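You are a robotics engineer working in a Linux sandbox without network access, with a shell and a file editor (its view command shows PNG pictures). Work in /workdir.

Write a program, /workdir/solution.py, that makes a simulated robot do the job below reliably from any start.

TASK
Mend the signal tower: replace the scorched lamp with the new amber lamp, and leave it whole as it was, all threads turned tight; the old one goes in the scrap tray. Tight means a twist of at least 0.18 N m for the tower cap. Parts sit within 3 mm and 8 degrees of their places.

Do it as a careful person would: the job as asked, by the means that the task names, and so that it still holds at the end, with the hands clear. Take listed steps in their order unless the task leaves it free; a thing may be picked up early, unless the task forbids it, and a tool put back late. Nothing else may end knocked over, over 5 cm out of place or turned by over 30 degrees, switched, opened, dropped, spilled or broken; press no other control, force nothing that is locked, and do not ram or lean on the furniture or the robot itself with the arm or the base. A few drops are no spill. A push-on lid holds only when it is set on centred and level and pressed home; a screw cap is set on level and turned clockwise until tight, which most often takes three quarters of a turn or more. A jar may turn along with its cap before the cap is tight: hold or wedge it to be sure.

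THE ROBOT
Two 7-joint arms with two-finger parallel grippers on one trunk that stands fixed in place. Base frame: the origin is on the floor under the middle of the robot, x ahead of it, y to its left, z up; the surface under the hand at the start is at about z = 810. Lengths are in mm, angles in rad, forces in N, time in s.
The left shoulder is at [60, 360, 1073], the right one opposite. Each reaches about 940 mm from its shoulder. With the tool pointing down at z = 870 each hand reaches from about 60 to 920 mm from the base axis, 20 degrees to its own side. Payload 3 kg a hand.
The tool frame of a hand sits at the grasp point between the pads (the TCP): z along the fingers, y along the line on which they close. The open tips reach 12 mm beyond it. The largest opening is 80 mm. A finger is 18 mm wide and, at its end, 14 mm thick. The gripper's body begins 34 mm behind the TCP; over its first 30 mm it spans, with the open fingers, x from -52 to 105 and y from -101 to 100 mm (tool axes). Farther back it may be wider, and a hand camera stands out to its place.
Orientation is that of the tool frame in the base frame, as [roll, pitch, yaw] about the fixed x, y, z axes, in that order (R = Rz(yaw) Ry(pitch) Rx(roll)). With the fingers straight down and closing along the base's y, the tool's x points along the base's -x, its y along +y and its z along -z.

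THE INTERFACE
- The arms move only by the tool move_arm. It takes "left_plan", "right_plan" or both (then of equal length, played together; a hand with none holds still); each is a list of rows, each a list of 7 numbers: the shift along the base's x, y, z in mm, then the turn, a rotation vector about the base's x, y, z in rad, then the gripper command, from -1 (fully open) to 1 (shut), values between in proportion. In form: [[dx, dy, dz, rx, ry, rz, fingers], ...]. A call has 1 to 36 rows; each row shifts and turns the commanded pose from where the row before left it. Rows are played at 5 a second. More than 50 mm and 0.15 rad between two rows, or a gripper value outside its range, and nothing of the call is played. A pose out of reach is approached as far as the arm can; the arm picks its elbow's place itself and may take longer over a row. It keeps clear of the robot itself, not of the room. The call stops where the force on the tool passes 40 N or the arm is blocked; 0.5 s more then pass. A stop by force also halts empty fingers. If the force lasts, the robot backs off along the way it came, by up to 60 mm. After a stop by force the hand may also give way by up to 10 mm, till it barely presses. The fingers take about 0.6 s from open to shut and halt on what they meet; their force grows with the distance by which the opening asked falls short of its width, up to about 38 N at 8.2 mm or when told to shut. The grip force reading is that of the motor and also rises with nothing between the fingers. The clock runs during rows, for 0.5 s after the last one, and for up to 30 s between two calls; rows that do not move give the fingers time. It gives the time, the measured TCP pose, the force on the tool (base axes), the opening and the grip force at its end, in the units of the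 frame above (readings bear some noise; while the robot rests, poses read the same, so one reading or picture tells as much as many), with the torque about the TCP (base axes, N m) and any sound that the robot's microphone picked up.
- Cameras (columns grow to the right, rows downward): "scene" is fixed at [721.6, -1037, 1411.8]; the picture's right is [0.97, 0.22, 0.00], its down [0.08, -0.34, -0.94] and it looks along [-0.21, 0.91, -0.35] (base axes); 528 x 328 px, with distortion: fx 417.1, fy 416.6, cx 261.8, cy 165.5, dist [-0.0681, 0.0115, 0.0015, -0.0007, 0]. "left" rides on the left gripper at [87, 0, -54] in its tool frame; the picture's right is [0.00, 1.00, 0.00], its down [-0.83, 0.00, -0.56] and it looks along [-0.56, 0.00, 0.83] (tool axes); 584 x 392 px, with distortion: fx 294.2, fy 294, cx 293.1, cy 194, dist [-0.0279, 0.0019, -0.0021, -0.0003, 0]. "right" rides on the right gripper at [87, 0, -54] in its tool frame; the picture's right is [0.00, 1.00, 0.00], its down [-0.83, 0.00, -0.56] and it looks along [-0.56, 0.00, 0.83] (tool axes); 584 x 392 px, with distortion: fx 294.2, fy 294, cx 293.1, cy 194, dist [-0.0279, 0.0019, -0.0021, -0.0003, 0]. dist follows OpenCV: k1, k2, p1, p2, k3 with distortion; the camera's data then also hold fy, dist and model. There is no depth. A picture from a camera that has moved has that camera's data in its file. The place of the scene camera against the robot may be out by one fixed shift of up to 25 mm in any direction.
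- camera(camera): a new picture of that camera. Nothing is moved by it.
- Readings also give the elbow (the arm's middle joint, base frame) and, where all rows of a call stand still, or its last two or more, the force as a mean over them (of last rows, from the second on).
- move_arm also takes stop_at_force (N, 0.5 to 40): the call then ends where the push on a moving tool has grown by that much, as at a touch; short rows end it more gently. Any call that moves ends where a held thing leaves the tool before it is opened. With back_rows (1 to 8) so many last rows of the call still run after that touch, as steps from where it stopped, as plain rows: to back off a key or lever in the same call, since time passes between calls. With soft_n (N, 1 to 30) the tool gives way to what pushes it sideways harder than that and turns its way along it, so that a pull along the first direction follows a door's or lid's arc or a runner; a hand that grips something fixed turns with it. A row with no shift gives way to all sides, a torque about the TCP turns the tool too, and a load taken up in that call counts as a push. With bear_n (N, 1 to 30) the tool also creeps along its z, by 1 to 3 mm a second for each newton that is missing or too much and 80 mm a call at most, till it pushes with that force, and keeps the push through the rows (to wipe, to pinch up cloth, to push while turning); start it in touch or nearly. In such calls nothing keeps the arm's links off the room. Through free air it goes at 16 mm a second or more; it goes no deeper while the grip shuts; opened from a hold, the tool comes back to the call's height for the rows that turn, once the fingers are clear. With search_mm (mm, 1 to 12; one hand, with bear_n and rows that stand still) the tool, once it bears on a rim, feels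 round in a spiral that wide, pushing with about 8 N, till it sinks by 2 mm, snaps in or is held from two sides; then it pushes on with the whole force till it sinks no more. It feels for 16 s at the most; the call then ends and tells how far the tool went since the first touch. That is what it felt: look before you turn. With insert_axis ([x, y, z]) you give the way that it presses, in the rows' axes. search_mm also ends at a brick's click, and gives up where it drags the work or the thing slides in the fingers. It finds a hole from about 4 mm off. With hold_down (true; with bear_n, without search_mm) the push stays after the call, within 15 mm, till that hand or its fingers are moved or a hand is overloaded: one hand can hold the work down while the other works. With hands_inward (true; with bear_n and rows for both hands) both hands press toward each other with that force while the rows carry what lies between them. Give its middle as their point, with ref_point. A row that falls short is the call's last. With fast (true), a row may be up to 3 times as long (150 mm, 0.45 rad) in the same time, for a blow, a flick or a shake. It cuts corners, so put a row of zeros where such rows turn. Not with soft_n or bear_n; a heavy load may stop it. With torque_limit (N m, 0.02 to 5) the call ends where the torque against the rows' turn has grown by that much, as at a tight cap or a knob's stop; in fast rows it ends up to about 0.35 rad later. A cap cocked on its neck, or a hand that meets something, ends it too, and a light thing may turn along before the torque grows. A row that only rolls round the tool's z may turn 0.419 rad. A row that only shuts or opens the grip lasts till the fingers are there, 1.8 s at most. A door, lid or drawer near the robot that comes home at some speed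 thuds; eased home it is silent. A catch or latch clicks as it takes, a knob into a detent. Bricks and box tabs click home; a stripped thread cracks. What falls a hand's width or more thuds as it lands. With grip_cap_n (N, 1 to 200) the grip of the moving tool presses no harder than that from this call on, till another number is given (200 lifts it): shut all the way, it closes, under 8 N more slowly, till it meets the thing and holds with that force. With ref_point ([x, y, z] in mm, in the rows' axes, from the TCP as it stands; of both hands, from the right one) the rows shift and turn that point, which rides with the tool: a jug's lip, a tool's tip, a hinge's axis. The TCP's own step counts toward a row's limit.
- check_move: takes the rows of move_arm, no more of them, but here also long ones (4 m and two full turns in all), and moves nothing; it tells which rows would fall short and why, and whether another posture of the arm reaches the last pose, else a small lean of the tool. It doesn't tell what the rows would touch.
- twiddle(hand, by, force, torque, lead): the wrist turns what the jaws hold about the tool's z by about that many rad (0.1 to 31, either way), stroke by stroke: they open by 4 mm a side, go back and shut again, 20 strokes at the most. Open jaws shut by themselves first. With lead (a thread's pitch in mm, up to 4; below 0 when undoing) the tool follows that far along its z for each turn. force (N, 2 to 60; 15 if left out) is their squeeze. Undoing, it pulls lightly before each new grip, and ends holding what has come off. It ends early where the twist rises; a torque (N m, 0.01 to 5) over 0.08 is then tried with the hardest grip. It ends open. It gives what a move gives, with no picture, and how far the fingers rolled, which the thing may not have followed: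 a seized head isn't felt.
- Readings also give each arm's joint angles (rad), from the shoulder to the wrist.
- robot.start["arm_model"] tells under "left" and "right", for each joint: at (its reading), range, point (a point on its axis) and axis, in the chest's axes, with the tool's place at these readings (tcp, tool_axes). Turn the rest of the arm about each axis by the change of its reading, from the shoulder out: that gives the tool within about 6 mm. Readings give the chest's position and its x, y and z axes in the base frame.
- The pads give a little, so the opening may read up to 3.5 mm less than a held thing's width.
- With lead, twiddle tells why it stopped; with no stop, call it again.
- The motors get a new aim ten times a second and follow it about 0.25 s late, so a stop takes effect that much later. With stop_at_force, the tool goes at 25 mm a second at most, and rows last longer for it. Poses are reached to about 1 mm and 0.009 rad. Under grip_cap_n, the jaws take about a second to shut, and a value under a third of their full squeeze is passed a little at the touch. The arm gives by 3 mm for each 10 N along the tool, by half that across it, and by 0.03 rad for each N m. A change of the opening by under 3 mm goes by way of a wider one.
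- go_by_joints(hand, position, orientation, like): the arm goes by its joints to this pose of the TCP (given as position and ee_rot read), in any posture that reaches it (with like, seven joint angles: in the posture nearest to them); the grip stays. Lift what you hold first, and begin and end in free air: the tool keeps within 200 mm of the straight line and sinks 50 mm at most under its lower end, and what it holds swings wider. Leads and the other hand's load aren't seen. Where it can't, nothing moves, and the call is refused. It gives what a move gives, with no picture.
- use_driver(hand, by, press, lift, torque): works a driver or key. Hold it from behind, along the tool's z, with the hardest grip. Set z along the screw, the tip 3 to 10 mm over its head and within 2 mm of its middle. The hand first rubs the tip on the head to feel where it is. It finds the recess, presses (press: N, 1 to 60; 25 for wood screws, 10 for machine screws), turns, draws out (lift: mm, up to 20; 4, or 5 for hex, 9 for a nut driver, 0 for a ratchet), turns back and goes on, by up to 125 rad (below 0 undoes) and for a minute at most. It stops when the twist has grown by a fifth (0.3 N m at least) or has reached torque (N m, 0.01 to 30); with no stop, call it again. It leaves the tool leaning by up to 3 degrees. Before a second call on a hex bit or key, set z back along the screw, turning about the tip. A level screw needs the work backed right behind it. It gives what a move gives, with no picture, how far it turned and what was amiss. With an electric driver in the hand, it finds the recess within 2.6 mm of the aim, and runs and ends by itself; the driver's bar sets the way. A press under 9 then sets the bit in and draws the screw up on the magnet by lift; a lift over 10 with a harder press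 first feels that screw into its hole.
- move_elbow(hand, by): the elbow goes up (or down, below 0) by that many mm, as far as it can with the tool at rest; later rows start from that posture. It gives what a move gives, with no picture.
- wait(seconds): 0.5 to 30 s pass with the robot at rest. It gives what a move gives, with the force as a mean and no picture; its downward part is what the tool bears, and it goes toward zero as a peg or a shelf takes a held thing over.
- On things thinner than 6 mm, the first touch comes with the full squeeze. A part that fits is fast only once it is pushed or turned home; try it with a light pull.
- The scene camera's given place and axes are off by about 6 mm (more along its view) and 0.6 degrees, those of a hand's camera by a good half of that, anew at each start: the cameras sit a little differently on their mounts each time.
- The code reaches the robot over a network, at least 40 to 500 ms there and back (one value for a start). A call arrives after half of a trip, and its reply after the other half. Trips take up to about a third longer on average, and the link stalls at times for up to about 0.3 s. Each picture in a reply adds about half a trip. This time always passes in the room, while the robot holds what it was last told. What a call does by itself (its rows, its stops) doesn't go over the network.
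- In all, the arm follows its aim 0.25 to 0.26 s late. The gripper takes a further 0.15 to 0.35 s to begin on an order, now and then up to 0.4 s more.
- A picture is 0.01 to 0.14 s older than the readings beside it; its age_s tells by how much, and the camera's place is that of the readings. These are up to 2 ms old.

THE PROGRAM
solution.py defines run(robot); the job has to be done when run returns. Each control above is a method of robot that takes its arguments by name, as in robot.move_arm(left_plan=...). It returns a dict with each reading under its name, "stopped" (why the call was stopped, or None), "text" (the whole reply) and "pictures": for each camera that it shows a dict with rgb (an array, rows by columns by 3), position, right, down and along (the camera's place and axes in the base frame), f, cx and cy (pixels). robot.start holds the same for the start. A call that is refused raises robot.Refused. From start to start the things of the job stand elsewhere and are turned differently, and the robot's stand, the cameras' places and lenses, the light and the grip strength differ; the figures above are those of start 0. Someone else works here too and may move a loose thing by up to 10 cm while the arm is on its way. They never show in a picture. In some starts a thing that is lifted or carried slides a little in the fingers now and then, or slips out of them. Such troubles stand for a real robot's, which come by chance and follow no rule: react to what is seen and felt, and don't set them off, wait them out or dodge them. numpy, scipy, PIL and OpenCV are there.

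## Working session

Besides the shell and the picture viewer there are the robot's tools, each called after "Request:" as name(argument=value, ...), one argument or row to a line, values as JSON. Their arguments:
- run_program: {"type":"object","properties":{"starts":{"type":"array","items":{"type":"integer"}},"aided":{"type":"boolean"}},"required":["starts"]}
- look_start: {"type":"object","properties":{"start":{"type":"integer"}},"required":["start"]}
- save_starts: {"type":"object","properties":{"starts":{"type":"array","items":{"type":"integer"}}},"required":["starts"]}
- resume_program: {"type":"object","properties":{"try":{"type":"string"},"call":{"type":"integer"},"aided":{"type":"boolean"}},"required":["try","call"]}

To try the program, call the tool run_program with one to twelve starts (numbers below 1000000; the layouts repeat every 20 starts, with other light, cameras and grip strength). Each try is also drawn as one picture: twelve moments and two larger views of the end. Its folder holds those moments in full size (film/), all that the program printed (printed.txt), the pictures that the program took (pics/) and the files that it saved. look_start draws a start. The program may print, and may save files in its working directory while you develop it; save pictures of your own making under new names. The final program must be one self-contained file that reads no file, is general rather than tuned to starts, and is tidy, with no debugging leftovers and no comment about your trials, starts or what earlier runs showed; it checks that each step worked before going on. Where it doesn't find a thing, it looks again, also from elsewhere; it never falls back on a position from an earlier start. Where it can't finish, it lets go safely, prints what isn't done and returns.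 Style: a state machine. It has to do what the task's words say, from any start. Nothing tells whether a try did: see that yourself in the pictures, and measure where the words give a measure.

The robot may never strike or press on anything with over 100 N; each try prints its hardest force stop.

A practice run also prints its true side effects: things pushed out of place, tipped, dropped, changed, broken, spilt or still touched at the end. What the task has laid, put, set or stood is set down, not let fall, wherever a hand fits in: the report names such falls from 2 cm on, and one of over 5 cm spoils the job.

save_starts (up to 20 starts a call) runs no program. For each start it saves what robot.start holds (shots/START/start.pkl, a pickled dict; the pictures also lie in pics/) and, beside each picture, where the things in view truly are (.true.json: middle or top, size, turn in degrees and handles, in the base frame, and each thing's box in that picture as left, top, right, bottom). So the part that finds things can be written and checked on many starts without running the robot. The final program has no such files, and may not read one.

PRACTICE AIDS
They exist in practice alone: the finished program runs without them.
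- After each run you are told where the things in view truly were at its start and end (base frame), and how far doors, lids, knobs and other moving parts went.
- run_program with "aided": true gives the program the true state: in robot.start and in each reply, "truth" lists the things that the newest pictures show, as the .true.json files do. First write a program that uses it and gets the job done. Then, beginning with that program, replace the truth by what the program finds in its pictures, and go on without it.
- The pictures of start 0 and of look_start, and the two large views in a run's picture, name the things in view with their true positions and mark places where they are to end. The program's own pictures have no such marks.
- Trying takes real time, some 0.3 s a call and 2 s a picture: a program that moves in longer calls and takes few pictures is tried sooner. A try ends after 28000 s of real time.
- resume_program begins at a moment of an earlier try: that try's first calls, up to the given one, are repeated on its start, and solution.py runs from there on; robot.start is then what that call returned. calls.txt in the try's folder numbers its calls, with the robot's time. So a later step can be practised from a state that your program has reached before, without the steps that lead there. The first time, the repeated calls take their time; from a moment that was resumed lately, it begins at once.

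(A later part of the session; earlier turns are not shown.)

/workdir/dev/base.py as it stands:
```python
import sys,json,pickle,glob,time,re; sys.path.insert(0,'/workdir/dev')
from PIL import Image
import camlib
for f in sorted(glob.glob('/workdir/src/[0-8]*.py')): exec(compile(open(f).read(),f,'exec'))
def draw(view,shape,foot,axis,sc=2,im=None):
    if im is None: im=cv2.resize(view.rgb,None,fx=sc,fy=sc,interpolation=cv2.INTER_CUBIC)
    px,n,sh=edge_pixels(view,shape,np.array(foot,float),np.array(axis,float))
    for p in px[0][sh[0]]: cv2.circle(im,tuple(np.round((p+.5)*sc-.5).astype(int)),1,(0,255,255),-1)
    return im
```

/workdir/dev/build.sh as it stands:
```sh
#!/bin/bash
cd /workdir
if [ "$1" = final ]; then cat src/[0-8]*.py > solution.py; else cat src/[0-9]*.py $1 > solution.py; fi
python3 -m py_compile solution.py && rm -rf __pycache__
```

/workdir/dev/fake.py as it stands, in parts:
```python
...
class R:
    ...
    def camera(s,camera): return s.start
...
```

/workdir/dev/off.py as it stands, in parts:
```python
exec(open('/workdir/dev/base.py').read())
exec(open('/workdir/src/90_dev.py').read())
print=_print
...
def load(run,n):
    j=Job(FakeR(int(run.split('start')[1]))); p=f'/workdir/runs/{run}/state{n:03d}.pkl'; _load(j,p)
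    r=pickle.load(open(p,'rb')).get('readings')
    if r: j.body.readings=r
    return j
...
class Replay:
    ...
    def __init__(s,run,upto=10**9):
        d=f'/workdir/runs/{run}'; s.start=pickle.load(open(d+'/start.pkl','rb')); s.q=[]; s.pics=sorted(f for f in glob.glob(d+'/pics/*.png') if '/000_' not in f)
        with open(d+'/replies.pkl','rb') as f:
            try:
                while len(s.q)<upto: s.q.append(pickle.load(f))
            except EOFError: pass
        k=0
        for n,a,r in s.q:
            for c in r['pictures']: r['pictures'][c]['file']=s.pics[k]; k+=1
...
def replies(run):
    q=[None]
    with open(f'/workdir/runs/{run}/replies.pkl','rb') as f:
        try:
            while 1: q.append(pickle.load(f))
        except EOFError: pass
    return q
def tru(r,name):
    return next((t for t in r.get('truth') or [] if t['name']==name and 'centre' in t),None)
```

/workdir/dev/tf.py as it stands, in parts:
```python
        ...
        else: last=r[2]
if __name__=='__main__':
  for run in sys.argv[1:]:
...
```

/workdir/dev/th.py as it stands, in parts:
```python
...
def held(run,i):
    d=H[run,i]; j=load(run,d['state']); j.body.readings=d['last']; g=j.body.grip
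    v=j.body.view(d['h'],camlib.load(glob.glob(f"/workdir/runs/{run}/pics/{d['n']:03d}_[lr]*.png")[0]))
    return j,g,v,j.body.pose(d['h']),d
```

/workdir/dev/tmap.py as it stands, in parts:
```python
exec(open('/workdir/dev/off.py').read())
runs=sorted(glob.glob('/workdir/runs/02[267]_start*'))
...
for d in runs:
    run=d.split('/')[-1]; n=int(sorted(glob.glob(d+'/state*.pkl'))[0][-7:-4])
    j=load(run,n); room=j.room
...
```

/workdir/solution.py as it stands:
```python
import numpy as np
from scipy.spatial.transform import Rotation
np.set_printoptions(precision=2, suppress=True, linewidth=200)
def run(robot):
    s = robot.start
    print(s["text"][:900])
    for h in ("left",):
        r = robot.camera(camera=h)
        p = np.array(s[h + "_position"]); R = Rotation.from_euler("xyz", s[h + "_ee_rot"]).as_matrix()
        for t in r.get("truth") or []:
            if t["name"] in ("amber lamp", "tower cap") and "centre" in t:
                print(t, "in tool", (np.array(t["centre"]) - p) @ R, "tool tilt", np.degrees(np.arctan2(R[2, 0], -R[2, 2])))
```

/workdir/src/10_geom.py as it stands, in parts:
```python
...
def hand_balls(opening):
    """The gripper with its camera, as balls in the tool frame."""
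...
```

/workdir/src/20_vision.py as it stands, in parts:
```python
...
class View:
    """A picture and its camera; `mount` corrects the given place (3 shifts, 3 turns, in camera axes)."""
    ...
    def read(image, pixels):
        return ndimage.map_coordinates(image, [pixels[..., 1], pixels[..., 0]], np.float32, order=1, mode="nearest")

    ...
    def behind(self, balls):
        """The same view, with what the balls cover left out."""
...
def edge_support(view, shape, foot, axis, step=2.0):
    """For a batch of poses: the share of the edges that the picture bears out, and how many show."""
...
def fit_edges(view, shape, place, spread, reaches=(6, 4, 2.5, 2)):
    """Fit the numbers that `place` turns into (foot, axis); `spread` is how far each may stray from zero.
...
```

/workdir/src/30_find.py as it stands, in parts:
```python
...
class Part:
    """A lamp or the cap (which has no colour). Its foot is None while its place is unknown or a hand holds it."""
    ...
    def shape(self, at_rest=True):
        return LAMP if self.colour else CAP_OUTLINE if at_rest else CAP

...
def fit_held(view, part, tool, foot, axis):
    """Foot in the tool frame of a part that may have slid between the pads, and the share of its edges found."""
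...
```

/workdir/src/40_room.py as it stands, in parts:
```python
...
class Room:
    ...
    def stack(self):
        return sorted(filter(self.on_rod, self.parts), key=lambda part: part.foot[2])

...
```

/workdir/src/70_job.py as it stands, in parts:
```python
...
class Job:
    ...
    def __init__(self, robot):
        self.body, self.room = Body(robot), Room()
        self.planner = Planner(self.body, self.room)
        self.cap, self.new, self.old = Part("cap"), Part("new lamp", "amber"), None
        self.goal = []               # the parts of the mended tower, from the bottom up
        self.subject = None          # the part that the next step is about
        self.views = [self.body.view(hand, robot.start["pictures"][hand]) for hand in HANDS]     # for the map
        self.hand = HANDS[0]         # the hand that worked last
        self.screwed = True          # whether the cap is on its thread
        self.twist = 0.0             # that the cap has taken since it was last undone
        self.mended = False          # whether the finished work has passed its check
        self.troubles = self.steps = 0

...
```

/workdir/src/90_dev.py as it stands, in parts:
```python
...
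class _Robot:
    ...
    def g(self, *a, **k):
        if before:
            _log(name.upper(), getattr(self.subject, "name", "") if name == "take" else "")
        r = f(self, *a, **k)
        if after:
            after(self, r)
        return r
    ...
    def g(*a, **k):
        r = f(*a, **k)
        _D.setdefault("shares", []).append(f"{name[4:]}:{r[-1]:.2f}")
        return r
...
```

Request:
resume_program(
  try="028_start101",
  call=154,
  aided=true,
)

```text
start 101: the program ran to its end; ended at 383 s after 1 calls; force stops 0; side effects: st amber is still touched; picture: runs/031_start101/film.png
truly, at the start (base frame, mm): blue lamp middle [730.0, 30.0, 916.0], turned -90.0 degrees; green lamp middle [730.0, 30.0, 954.0], turned -90.0 degrees; amber lamp middle [790.0, 134.0, 831.0], turned -175.0 degrees; red lamp middle [730.0, 30.0, 1030.0], turned -90.0 degrees; tower cap middle [730.0, 30.0, 1059.0], turned -90.0 degrees; scorched lamp middle [730.0, 30.0, 992.0], turned -90.0 degrees; scrap tray top [750.0, -200.0, 814.0], turned -93.0 degrees; near computer button middle [908.0, 158.0, 1048.0], slid to -0.0 (shut 0.0, open 2.0); near mouse middle [968.0, 187.0, 1137.0], turned -128.0 degrees
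truly, at the end (base frame, mm): blue lamp middle [730.0, 30.0, 917.0], turned -89.0 degrees; green lamp middle [730.0, 30.0, 954.0], turned -89.0 degrees; amber lamp middle [730.0, 39.0, 1092.0], turned 160.0 degrees; red lamp middle [609.0, -72.0, 831.0], turned -29.0 degrees; tower cap middle [620.0, 152.0, 822.0], turned 61.0 degrees; scorched lamp middle [741.0, -200.0, 835.0], turned -150.0 degrees; scrap tray top [750.0, -200.0, 814.0], turned -93.0 degrees; signal tower base middle [730.0, 30.0, 937.0], turned -89.0 degrees; near mouse middle [968.0, 187.0, 1137.0], turned -128.0 degrees; scrap tray middle [750.0, -200.0, 825.0], turned -93.0 degrees; stabiliser button middle [939.0, 296.0, 879.0], slid to -0.0 (shut 0.0, open 2.0); keyboard middle [980.0, -160.0, 823.0], turned -88.0 degrees
truly, parts that move: near computer button slides from 0 (shut) to 2 (open) mm: -0 at the start, -0 to -0 on the way, -0 at the end; stabiliser button slides from 0 (shut) to 2 (open) mm: -0 at the start, -0 to -0 on the way, -0 at the end
t: 382.8
left_position: [729.7, 29.7, 1113.9]
left_ee_rot: [-3.14, -0.806, -1.749]
left_contact_force: [-0.2, 1.7, 2.5]
left_moment: [0.07, 0.0, 0.01]
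left_width: 48.0
left_finger_force: 28.6
left_joint angles: [0.091, 0.588, 0.276, 1.286, 0.689, 1.239, 1.489]
left_elbow: [299.3, 313.9, 1289.5]
right_position: [359.6, -413.9, 1272.9]
right_ee_rot: [-3.142, 0.0, -3.14]
right_contact_force: [-0.1, -0.6, -0.1]
right_moment: [0.02, -0.04, 0.02]
right_width: 79.5
right_finger_force: 0.1
right_joint angles: [-0.042, -0.763, -0.082, 2.227, -0.056, 1.674, -0.108]
right_elbow: [-98.5, -360.5, 1356.5]
chest position: [0.1, -0.0, 1073.1]
chest axes: [[1.0, -0.0001, 0.0], [0.0001, 1.0, -0.0001], [0.0, 0.0001, 1.0]]
{'name': 'amber lamp', 'centre': [730.0, 39.0, 1092.0], 'size': [50.0, 50.0, 43.0], 'yaw': 159.0, 'tilt': 42, 'foot_top_z': [1054.0, 1131.0]} in tool [-22.18   1.37   8.52] tool tilt 46.1804345900581
{'name': 'tower cap', 'centre': [620.0, 152.0, 822.0], 'size': [50.0, 50.0, 24.0], 'yaw': 61.0, 'tilt': 0, 'foot_top_z': [810.0, 834.0]} in tool [-280.49  129.85  129.09] tool tilt 46.1804345900581
```

```bash
cd /workdir; dev/build.sh final; cat > dev/slides.py <<'E'
exec(open('/workdir/dev/off.py').read())
out=[]
for d in sorted(glob.glob('/workdir/runs/0[12]?_start*')):
    run=d.split('/')[-1]
    if not os.path.exists(d+'/replies.pkl'): continue
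    try: q=replies(run)
    except Exception as e: continue
    last={}
    for i,e in enumerate(q):
        if not e: continue
        n,a,r=e
        for h in HANDS:
            if h+'_width' not in r: continue
            if abs(r[h+'_width']-49)>4: last.pop(h,None); continue
            p=np.array(r[h+'_position']); R=Rotation.from_euler('xyz',r[h+'_ee_rot']).as_matrix()
            for t in r.get('truth') or []:
                if 'centre' in t and ('lamp' in t['name'] or 'cap' in t['name']):
                    l=(np.array(t['centre'])-p)@R
                    if np.linalg.norm(l)<30 and abs(l[1])<4:
                        if h in last and last[h][0]==t['name']:
                            dl=l-last[h][1]
                            if np.linalg.norm(dl)>3.5: out.append((run,i,n,t['name'],(R@dl).round(0),np.linalg.norm(dl).round(0),np.linalg.norm(l).round(0),t['tilt']))
                        if h not in last or last[h][0]==t['name']: last[h]=(t['name'],l)
for o in out: print(*o)
E
timeout 500 python3 dev/slides.py | head -70
grep camera runs/028_start108/calls.txt | head -16 | awk '{printf "%s@%s ", $1,$2}'; echo; ls runs/028_start108/pics | grep png | head -20 | tr '\n' ' '; sed -n 76,130p runs/028_start108/calls.txt | awk '{printf "%s@%s %s; ", $1,$2,substr($4,1,4)}'
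```

```text
016_start1 98 move_arm tower cap [-4. -8. -2.] 9.0 8.0 0
2@1.3 6@36.9 10@43.8 15@51.2 21@62.9 25@70.9 30@78.9 37@105.6 45@122.5 91@202.9 95@216.1 101@227.3 105@246.1 114@262.0 122@276.1 126@293.1 
000_left.png 000_right.png 000_scene.png 002_scene.png 007_right.png 012_right.png 018_right.png 026_left.png 031_left.png 037_left.png 047_right.png 057_left.png 112_left.png 117_left.png 124_left.png 129_left.png 139_left.png 148_left.png 153_left.png 166_left.png 76@174.4 move; 77@175.2 move; 78@177.0 move; 79@180.1 move; 80@181.0 move; 81@183.1 move; 82@184.2 move; 83@188.3 move; 84@189.3 move; 85@191.9 move; 86@196.4 go_b; 87@198.0 go_b; 88@199.7 go_b; 89@201.8 go_b; 90@202.9 wait; 91@202.9 came; 92@213.1 go_b; 93@215.0 go_b; 94@216.1 wait; 95@216.1 came; 96@218.2 move; 97@222.1 move; 98@223.2 move; 99@226.2 move; 100@227.2 wait; 101@227.3 came; 102@242.9 go_b; 103@245.0 go_b; 104@246.1 wait; 105@246.1 came; 106@247.8 move; 107@251.4 move; 108@252.1 move; 109@254.0 move; 110@257.6 move; 111@259.4 go_b; 112@260.9 go_b; 113@262.0 wait; 114@262.0 came; 115@265.1 move; 116@265.8 move; 117@266.6 move; 118@270.8 move; 119@271.9 move; 120@275.0 move; 121@276.0 wait; 122@276.1 came; 123@290.2 go_b; 124@291.9 go_b; 125@293.0 wait; 126@293.1 came; 127@295.0 move; 128@300.2 move; 129@300.9 move; 130@301.7 move; 
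```

```bash
cd /workdir; python3 - <<'E'
from PIL import Image, ImageDraw
import numpy as np,glob
fs=sorted(f for f in glob.glob('runs/028_start108/pics/*.png') if 57<=int(f.split('/')[-1][:3])<=166)
ims=[]
for f in fs[:9]:
    im=Image.open(f).convert('RGB').resize((467,314)); ImageDraw.Draw(im).text((4,4),f.split('/')[-1],fill=(255,255,0)); ims.append(np.array(im))
while len(ims)%3: ims.append(0*ims[0])
Image.fromarray(np.vstack([np.hstack(ims[i:i+3]) for i in range(0,len(ims),3)])).save('dev/o.png')
E
grep -h " grip " runs/0[12]?_start*/log.txt | grep -o "grip \[.*" | python3 -c "
import sys,re,numpy as np
rows=[]
for l in sys.stdin:
    m=re.match(r'grip \[(.*?)\] tilt (\S+) err \[(.*?)\].*held:(\S+)',l)
    if m:
        f=np.array(m[1].split(),float); t=np.radians(float(m[2])); e=np.array(m[3].split(),float)
        ax=np.array([np.sin(t),0,-np.cos(t)]); rows.append((-f@ax, np.linalg.norm(f-(f@ax)*ax), np.linalg.norm(e), float(m[4])))
r=np.array(rows); print(len(r)); np.set_printoptions(precision=1,suppress=True,linewidth=200)
print('off nominal',r[(np.minimum(abs(r[:,0]-27),abs(r[:,0]-16))>3)|(r[:,1]>3)|(r[:,2]>3.5)])
"
```

```text
292
off nominal [[16.3  3.6  2.6  0.4]
 [29.5  4.7  5.6  0.8]
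 [21.7  0.4  2.   0.4]
 [17.   0.8 77.8  0.4]
 [30.1  2.4  2.6  0.6]
 [25.6  1.9  4.   0.9]
 [25.2  1.2  3.7  0.9]
 [25.8  1.3  4.   0.9]
 [30.7  7.6  9.   0.6]
 [31.3  8.4 10.1  0.7]
 [31.   8.4  9.6  0.6]
 [29.8  4.7  6.2  0.5]
 [30.4  7.1  8.3  0.7]
 [30.7  7.5  9.1  0.7]
 [30.9  7.7  8.6  0.7]
 [31.   7.6  8.9  0.6]
 [32.2 10.4 12.5  0.7]
 [32.  10.  11.4  0.8]
 [32.2 10.2 11.6  0.7]
 [32.3 10.8 12.4  0.7]
 [33.2 12.  14.   0.7]
 [33.  12.1 13.5  0.7]
 [31.5  9.1 10.9  0.6]
 [15.9  3.5  0.8  0.8]
 [26.1  3.4  1.9  0.9]
 [23.   0.7  1.6  0.8]
 [11.8  0.4  1.8  0.4]
 [16.8  3.5  0.8  0.7]
 [23.9  0.5  3.2  0.9]
 [23.2  0.1  3.2  0.9]
 [ 8.6  1.4  1.9  0.8]
 [12.7  0.2  2.6  0.4]
 [18.   0.1  4.7  0.6]]
```

View /workdir/dev/o.png

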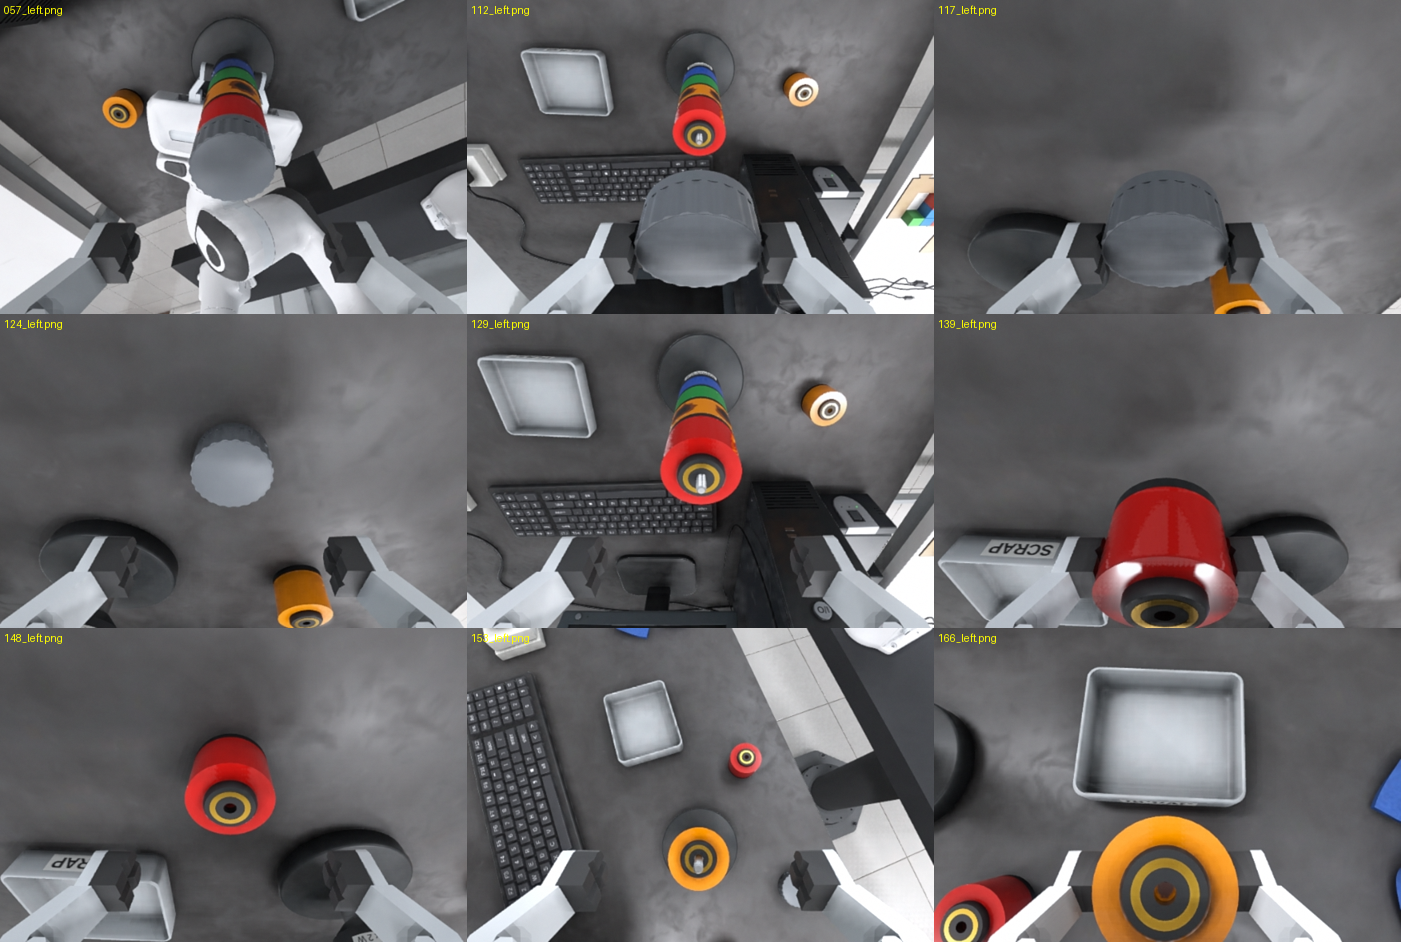

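```bash
cd /workdir; python3 - <<'E'
from PIL import Image, ImageDraw
import numpy as np,glob
fs=sorted(glob.glob('runs/028_start108/pics/*.png'))
cams=[l.split()[0] for l in open('runs/028_start108/calls.txt') if 'camera' in l]
fs=list(zip(fs[3:],cams))
ims=[]
for f,c in fs[-14:-2]:
    im=Image.open(f).convert('RGB').resize((350,235)); ImageDraw.Draw(im).text((4,4),f.split('/')[-1]+' call '+c,fill=(255,255,0)); ims.append(np.array(im))
Image.fromarray(np.vstack([np.hstack(ims[i:i+4]) for i in range(0,len(ims),4)])).save('dev/o.png')
E
sed -n 205,275p runs/028_start108/calls.txt | awk '{printf "%s@%s %s; ", $1,$2,substr($4,1,4)}'
```

```text
205@466.7 move; 206@468.1 move; 207@469.2 move; 208@471.7 go_b; 209@473.9 go_b; 210@476.1 go_b; 211@477.2 wait; 212@477.2 came; 213@498.8 go_b; 214@500.6 go_b; 215@503.2 go_b; 216@505.0 go_b; 217@506.0 wait; 218@506.1 came; 219@515.5 go_b; 220@516.5 wait; 221@516.5 came; 222@517.6 move; 223@520.6 move; 224@522.4 move; 225@525.4 move; 226@526.7 move; 227@528.1 move; 228@529.3 move; 229@531.4 go_b; 230@533.5 go_b; 231@534.5 wait; 232@534.6 came; 233@555.3 go_b; 234@556.4 go_b; 235@557.5 wait; 236@557.5 came; 237@558.6 move; 238@561.6 move; 239@563.4 move; 240@566.4 move; 241@568.7 go_b; 242@571.0 go_b; 243@572.0 wait; 244@572.1 came; 245@574.7 go_b; 246@575.8 wait; 247@575.8 came; 248@578.1 move; 249@579.9 move; 250@597.6 move; 251@598.5 move; 252@599.7 move; 253@601.7 move; 254@602.7 wait; 255@602.8 came; 256@608.2 go_b; 257@609.9 go_b; 258@611.6 go_b; 259@613.2 go_b; 260@614.3 wait; 261@614.3 came; 262@618.9 move; 263@620.7 move; 264@623.4 go_b; 265@625.5 go_b; 266@627.6 go_b; 267@628.6 wait; 268@628.7 came; 269@630.7 move; 270@633.6 move; 271@635.4 move; 272@643.2 move; 273@645.9 move; 274@647.3 move; 275@650.2 move; 
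```

View /workdir/dev/o.png

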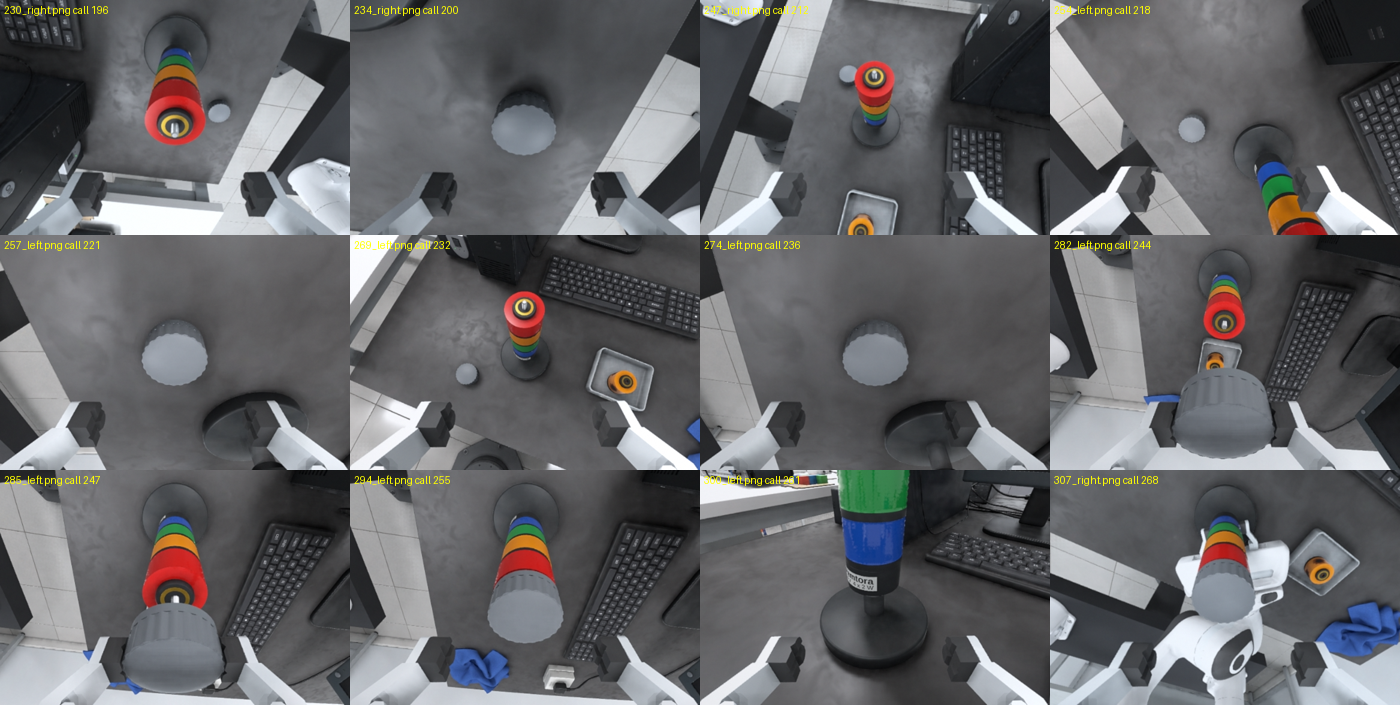

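```bash
cd /workdir; cat > dev/probe.py <<'E'
import numpy as np
from scipy.spatial.transform import Rotation
np.set_printoptions(precision=1, suppress=True, linewidth=200)
def run(robot):
    s = robot.start
    print("stopped:", s["stopped"], [l for l in s["text"].split("\n") if "sound" in l or "hear" in l])
    for h in ("left", "right"):
        if s[h + "_finger_force"] < 1 and s[h + "_width"] > 70: continue
        r = robot.camera(camera=h)
        p = np.array(s[h + "_position"]); R = Rotation.from_euler("xyz", s[h + "_ee_rot"]).as_matrix()
        print(h, p, "w", s[h + "_width"], s[h + "_finger_force"], "F", s[h + "_contact_force"], "tool tilt %.0f" % np.degrees(np.arctan2(R[2, 0], -R[2, 2])))
        for t in r.get("truth") or []:
            if "centre" in t and np.linalg.norm(t["centre"] - p) < 100:
                print(t["name"], t["centre"], t["tilt"], "from TCP", np.array(t["centre"]) - p)
E
cp dev/probe.py solution.py
```

```text
(no output)
```

Request:
resume_program(
  try="028_start101",
  call=149,
  aided=true,
)

```text
start 101: the program ran to its end; ended at 373 s after 1 calls; force stops 0; side effects: st amber is still touched; picture: runs/032_start101/film.png
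truly, at the start (base frame, mm): blue lamp middle [730.0, 30.0, 916.0], turned -90.0 degrees; green lamp middle [730.0, 30.0, 954.0], turned -90.0 degrees; amber lamp middle [790.0, 134.0, 831.0], turned -175.0 degrees; red lamp middle [730.0, 30.0, 1030.0], turned -90.0 degrees; tower cap middle [730.0, 30.0, 1059.0], turned -90.0 degrees; scorched lamp middle [730.0, 30.0, 992.0], turned -90.0 degrees; scrap tray top [750.0, -200.0, 814.0], turned -93.0 degrees; near computer button middle [908.0, 158.0, 1048.0], slid to -0.0 (shut 0.0, open 2.0); near mouse middle [968.0, 187.0, 1137.0], turned -128.0 degrees
truly, at the end (base frame, mm): blue lamp middle [730.0, 30.0, 917.0], turned -89.0 degrees; green lamp middle [730.0, 30.0, 955.0], turned -89.0 degrees; amber lamp middle [790.0, 134.0, 831.0], turned -175.0 degrees; red lamp middle [609.0, -72.0, 831.0], turned -29.0 degrees; tower cap middle [620.0, 152.0, 822.0], turned 61.0 degrees; scorched lamp middle [741.0, -200.0, 835.0], turned -150.0 degrees; scrap tray top [750.0, -200.0, 814.0], turned -93.0 degrees; signal tower base middle [730.0, 30.0, 937.0], turned -89.0 degrees; stabiliser button middle [939.0, 296.0, 879.0], slid to -0.0 (shut 0.0, open 2.0); near computer button middle [908.0, 158.0, 1048.0], slid to -0.0 (shut 0.0, open 2.0); voltage stabiliser middle [1070.0, 298.0, 858.0], turned -90.0 degrees; scrap tray middle [750.0, -200.0, 825.0], turned -93.0 degrees; near mouse middle [968.0, 187.0, 1137.0], turned -128.0 degrees; keyboard middle [980.0, -160.0, 823.0], turned -88.0 degrees; near mouse cord middle [1146.0, 108.0, 904.0]; near computer middle [1148.0, 178.0, 964.0], turned -90.0 degrees
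truly, parts that move: near computer button slides from 0 (shut) to 2 (open) mm: -0 at the start, -0 to -0 on the way, -0 at the end; stabiliser button slides from 0 (shut) to 2 (open) mm: -0 at the start, -0 to -0 on the way, -0 at the end; near monitor turns from 0 (shut) to 15 (open) degrees: -0 at the start, -0 to -0 on the way, -0 at the end
stopped: None []
left [790.1 134.2 836.9] w 49.1 30.4 F [-0.2, 0.1, 0.2] tool tilt 46
amber lamp [790.0, 134.0, 831.0] 0 from TCP [-0.1 -0.2 -5.9]
```

Request:
resume_program(
  try="028_start101",
  call=150,
  aided=true,
)

```text
start 101: the program ran to its end; ended at 376 s after 1 calls; force stops 0; side effects: st amber is still touched; picture: runs/033_start101/film.png
truly, at the start (base frame, mm): blue lamp middle [730.0, 30.0, 916.0], turned -90.0 degrees; green lamp middle [730.0, 30.0, 954.0], turned -90.0 degrees; amber lamp middle [790.0, 134.0, 831.0], turned -175.0 degrees; red lamp middle [730.0, 30.0, 1030.0], turned -90.0 degrees; tower cap middle [730.0, 30.0, 1059.0], turned -90.0 degrees; scorched lamp middle [730.0, 30.0, 992.0], turned -90.0 degrees; scrap tray top [750.0, -200.0, 814.0], turned -93.0 degrees; near computer button middle [908.0, 158.0, 1048.0], slid to -0.0 (shut 0.0, open 2.0); near mouse middle [968.0, 187.0, 1137.0], turned -128.0 degrees
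truly, at the end (base frame, mm): blue lamp middle [730.0, 30.0, 917.0], turned -89.0 degrees; green lamp middle [730.0, 30.0, 955.0], turned -89.0 degrees; amber lamp middle [790.0, 134.0, 891.0], turned -175.0 degrees; red lamp middle [609.0, -72.0, 831.0], turned -29.0 degrees; tower cap middle [620.0, 152.0, 822.0], turned 61.0 degrees; scorched lamp middle [741.0, -200.0, 835.0], turned -150.0 degrees; scrap tray top [750.0, -200.0, 814.0], turned -93.0 degrees; signal tower base middle [730.0, 30.0, 937.0], turned -89.0 degrees; near computer button middle [908.0, 158.0, 1048.0], slid to -0.0 (shut 0.0, open 2.0); near mouse middle [968.0, 187.0, 1137.0], turned -128.0 degrees; voltage stabiliser middle [1070.0, 298.0, 858.0], turned -90.0 degrees; scrap tray middle [750.0, -200.0, 825.0], turned -93.0 degrees; near mouse cord middle [1146.0, 108.0, 904.0]; near computer middle [1148.0, 178.0, 964.0], turned -90.0 degrees; keyboard middle [980.0, -160.0, 823.0], turned -88.0 degrees; corner jig middle [964.0, 495.0, 901.0], turned -90.0 degrees
truly, parts that move: near computer button slides from 0 (shut) to 2 (open) mm: -0 at the start, -0 to -0 on the way, -0 at the end; stabiliser button slides from 0 (shut) to 2 (open) mm: -0 at the start, -0 to -0 on the way, -0 at the end
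stopped: None []
left [789.5 134.1 896.7] w 49.4 30.6 F [-0.2, 0.0, -0.4] tool tilt 46
amber lamp [790.0, 134.0, 891.0] 0 from TCP [ 0.5 -0.1 -5.7]
```

Request:
resume_program(
  try="028_start108",
  call=224,
  aided=true,
)

```text
start 108: the program ran to its end; ended at 511 s after 1 calls; force stops 0; side effects: st cap is still touched; picture: runs/034_start108/film.png
truly, at the start (base frame, mm): blue lamp middle [630.0, -20.0, 916.0], turned -90.0 degrees; green lamp middle [630.0, -20.0, 954.0], turned -90.0 degrees; amber lamp middle [661.0, 159.0, 831.0], turned 48.0 degrees; red lamp middle [630.0, -20.0, 1030.0], turned -90.0 degrees; tower cap middle [630.0, -20.0, 1059.0], turned -90.0 degrees; scorched lamp middle [630.0, -20.0, 992.0], turned -90.0 degrees; scrap tray top [650.0, -250.0, 814.0], turned -93.0 degrees; near mouse wheel middle [850.0, 114.0, 1142.0], turned to 0.0 degrees (shut 0.0, open 360.0); near computer button middle [808.0, 108.0, 1048.0], slid to -0.0 (shut 0.0, open 2.0); near mouse middle [868.0, 137.0, 1137.0], turned -128.0 degrees; scrap tray middle [650.0, -250.0, 825.0], turned -93.0 degrees
truly, at the end (base frame, mm): blue lamp middle [630.0, -21.0, 917.0], turned -88.0 degrees; green lamp middle [630.0, -21.0, 954.0], turned -88.0 degrees; amber lamp middle [630.0, -20.0, 992.0], turned -2.0 degrees; red lamp middle [630.0, -20.0, 1030.0], turned -78.0 degrees; tower cap middle [538.0, 99.0, 822.0], turned 83.0 degrees; scorched lamp middle [643.0, -253.0, 835.0], turned 6.0 degrees; scrap tray top [650.0, -250.0, 814.0], turned -93.0 degrees; signal tower base middle [630.0, -20.0, 937.0], turned -88.0 degrees; stabiliser button middle [839.0, 246.0, 879.0], slid to -0.0 (shut 0.0, open 2.0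); near computer button middle [808.0, 108.0, 1048.0], slid to -0.0 (shut 0.0, open 2.0); scrap tray middle [650.0, -250.0, 825.0], turned -93.0 degrees
truly, parts that move: near mouse wheel turns from 0 (shut) to 360 (open) degrees: 0 at the start, 0 to 0 on the way, 0 at the end; near computer button slides from 0 (shut) to 2 (open) mm: -0 at the start, -0 to -0 on the way, -0 at the end; stabiliser button slides from 0 (shut) to 2 (open) mm: -0 at the start, -0 to -0 on the way, -0 at the end; near monitor button slides from 0 (shut) to 2 (open) mm: -0 at the start, -0 to -0 on the way, -0 at the end
stopped: None []
left [538.   95.2 827.1] w 49.3 31.2 F [0.4, 0.2, 0.4] tool tilt 0
tower cap [538.0, 99.0, 822.0] 0 from TCP [ 0.   3.8 -5.1]
```

Request:
resume_program(
  try="028_start108",
  call=225,
  aided=true,
)

```text
start 108: the program ran to its end; ended at 514 s after 1 calls; force stops 0; side effects: st cap is still touched; picture: runs/035_start108/film.png
truly, at the start (base frame, mm): blue lamp middle [630.0, -20.0, 916.0], turned -90.0 degrees; green lamp middle [630.0, -20.0, 954.0], turned -90.0 degrees; amber lamp middle [661.0, 159.0, 831.0], turned 48.0 degrees; red lamp middle [630.0, -20.0, 1030.0], turned -90.0 degrees; tower cap middle [630.0, -20.0, 1059.0], turned -90.0 degrees; scorched lamp middle [630.0, -20.0, 992.0], turned -90.0 degrees; scrap tray top [650.0, -250.0, 814.0], turned -93.0 degrees; near mouse wheel middle [850.0, 114.0, 1142.0], turned to 0.0 degrees (shut 0.0, open 360.0); near computer button middle [808.0, 108.0, 1048.0], slid to -0.0 (shut 0.0, open 2.0); near mouse middle [868.0, 137.0, 1137.0], turned -128.0 degrees; scrap tray middle [650.0, -250.0, 825.0], turned -93.0 degrees
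truly, at the end (base frame, mm): blue lamp middle [630.0, -21.0, 917.0], turned -88.0 degrees; green lamp middle [630.0, -21.0, 954.0], turned -88.0 degrees; amber lamp middle [630.0, -20.0, 992.0], turned -2.0 degrees; red lamp middle [630.0, -20.0, 1030.0], turned -78.0 degrees; tower cap middle [538.0, 99.0, 883.0], turned 83.0 degrees; scorched lamp middle [643.0, -253.0, 835.0], turned 6.0 degrees; scrap tray top [650.0, -250.0, 814.0], turned -93.0 degrees; signal tower base middle [630.0, -20.0, 937.0], turned -88.0 degrees; near computer button middle [808.0, 108.0, 1048.0], slid to -0.0 (shut 0.0, open 2.0); stabiliser button middle [839.0, 246.0, 879.0], slid to -0.0 (shut 0.0, open 2.0); scrap tray middle [650.0, -250.0, 825.0], turned -93.0 degrees; near mouse middle [868.0, 137.0, 1137.0], turned -128.0 degrees
truly, parts that move: near mouse wheel turns from 0 (shut) to 360 (open) degrees: 0 at the start, 0 to 0 on the way, 0 at the end; near computer button slides from 0 (shut) to 2 (open) mm: -0 at the start, -0 to -0 on the way, -0 at the end; stabiliser button slides from 0 (shut) to 2 (open) mm: -0 at the start, -0 to -0 on the way, -0 at the end
stopped: None []
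left [538.3  94.9 888. ] w 49.1 30.1 F [0.4, 0.2, 0.3] tool tilt 0
tower cap [538.0, 99.0, 883.0] 0 from TCP [-0.3  4.1 -5. ]
```

```bash
cd /workdir; dev/build.sh final; cat > dev/mkheld.py <<'E'
exec(open('/workdir/dev/off.py').read())
data=[]
for d in sorted(glob.glob('/workdir/runs/02[2679]_start*')):
    run=d.split('/')[-1]
    q=replies(run); pics=sorted(f for f in glob.glob(d+'/pics/*.png') if '/000_' not in f)
    cams=[i for i,e in enumerate(q) if e and e[0]=='camera']
    if len(cams)!=len(pics): print('skip',run); continue
    states=sorted(int(f[-7:-4]) for f in glob.glob(d+'/state*.pkl'))
    for a,b in zip(states,states[1:]):
        st=pickle.load(open(f'{d}/state{a:03d}.pkl','rb')); g=st['grip']
        if not g: continue
        h=g['hand']; name=g['part'][1]; tn={"cap": "tower cap", "new lamp": "amber lamp"}.get(name, name)
        for i,f in zip(cams,pics):
            if a<i<=b and h in f.split('/')[-1]:
                r=q[i-1][2]
                if abs(r[h+'_width']-49)>4: continue
                t=tru(q[i][2],tn)
                if not t: continue
                p=np.array(r[h+'_position']); R=Rotation.from_euler('xyz',r[h+'_ee_rot']).as_matrix()
                data.append(dict(run=run,i=i,f=f,name=name,foot=g['foot'],axis=g['axis'],tool=(p,R),mount=st['mounts'][h],w=r[h+'_width'],mid=(np.array(t['centre'])-p)@R))
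print(len(data)); pickle.dump(data,open('/workdir/dev/held.pkl','wb'))
E
timeout 550 python3 dev/mkheld.py
cat > dev/theld.py <<'E'
exec(open('/workdir/dev/base.py').read())
np.set_printoptions(precision=1,suppress=True,linewidth=200)
data=pickle.load(open('/workdir/dev/held.pkl','rb'))
def fit2(view, part, tool, foot, axis, cap):
    position, orientation = tool
    def place(slide):
        return position + (foot + slide) @ orientation.T, orientation @ axis + 0 * slide
    offsets = np.arange(-24, 24.1, 1.0)
    slides = np.stack(np.meshgrid(offsets, [-1, 0, 1], offsets), -1).reshape(-1, 3)
    slides = slides[np.linalg.norm(foot + part.height / 2 * axis + slides, axis=1) < part.height / 2 + 10]
    support = edge_support(view, part.shape(False), *place(slides), 2.5)[0]
    out=[]
    for c in cap:
        slide = slides[(support - 0.03 * np.minimum(np.linalg.norm(slides, axis=1),c)).argmax()]
        step, share = fit_edges(view, part.shape(False), lambda step: place(slide + step), [1, 0.3, 1], (5, 3, 2))
        out.append(((foot + slide + step) * [1, 0, 1], share))
    return out
def view_of(e):
    v=View(camlib.load(e['f']),e['mount']); p,R=e['tool']; b=hand_balls(e['w']); b=b[b[:,2]>-35]
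    return v.behind(np.column_stack([b[:,:3]@R.T+p,b[:,3]+1.5]))
if __name__=='__main__':
    k=int(sys.argv[1]); res=[]
    for e in data[k::2]:
        part=Part(e['name'],None if e['name']=='cap' else 'amber'); v=view_of(e)
        row=[]
        old=fit_held(v,part,e['tool'],e['foot'],e['axis'])
        for f,s in [old,*fit2(v,part,e['tool'],e['foot'],e['axis'],(7,10,99)),*fit2(v,part,e['tool'],e['foot']+17*e['axis'],e['axis'],(7,10,99))]:
            row.append((np.linalg.norm(f+part.height/2*e['axis']-e['mid']),s))
        res.append((e['run'],e['i'],e['name'],np.degrees(np.arctan2(e['axis'][0],-e['axis'][2])),np.linalg.norm(e['foot']+part.height/2*e['axis']-e['mid']),np.array(row)))
        pickle.dump(res,open(f'/workdir/dev/held{k}.res','wb'))
E
(timeout 500 python3 dev/theld.py 0 & timeout 500 python3 dev/theld.py 1; wait)
python3 - <<'E'
import pickle,numpy as np
np.set_printoptions(precision=2,suppress=True,linewidth=200)
res=sum((pickle.load(open(f'/workdir/dev/held{k}.res','rb')) for k in (0,1)),[])
for nm,sel in (('cap',[r for r in res if r[2]=='cap']),('lamp',[r for r in res if r[2]!='cap'])):
    A=np.array([r[5] for r in sel]); ok=A[:,:,1]>0.68
    print(nm,len(sel),'accepted',ok.sum(0),'bad>3.5',(ok&(A[:,:,0]>3.5)).sum(0),'bad>6',(ok&(A[:,:,0]>6)).sum(0))
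for r in res:
    if ((r[5][:4,0]>4)&(r[5][:4,1]>.68)).any() or r[4]>4: print(r[:3],round(r[3]),round(r[4],1),r[5][:4].ravel())
E
```

```text
351
cap 33 accepted [24 24 24 24 21 17  3] bad>3.5 [0 0 0 0 0 0 0] bad>6 [0 0 0 0 0 0 0]
lamp 79 accepted [79 79 79 79 79 79 76] bad>3.5 [0 0 0 0 0 0 0] bad>6 [0 0 0 0 0 0 0]
```

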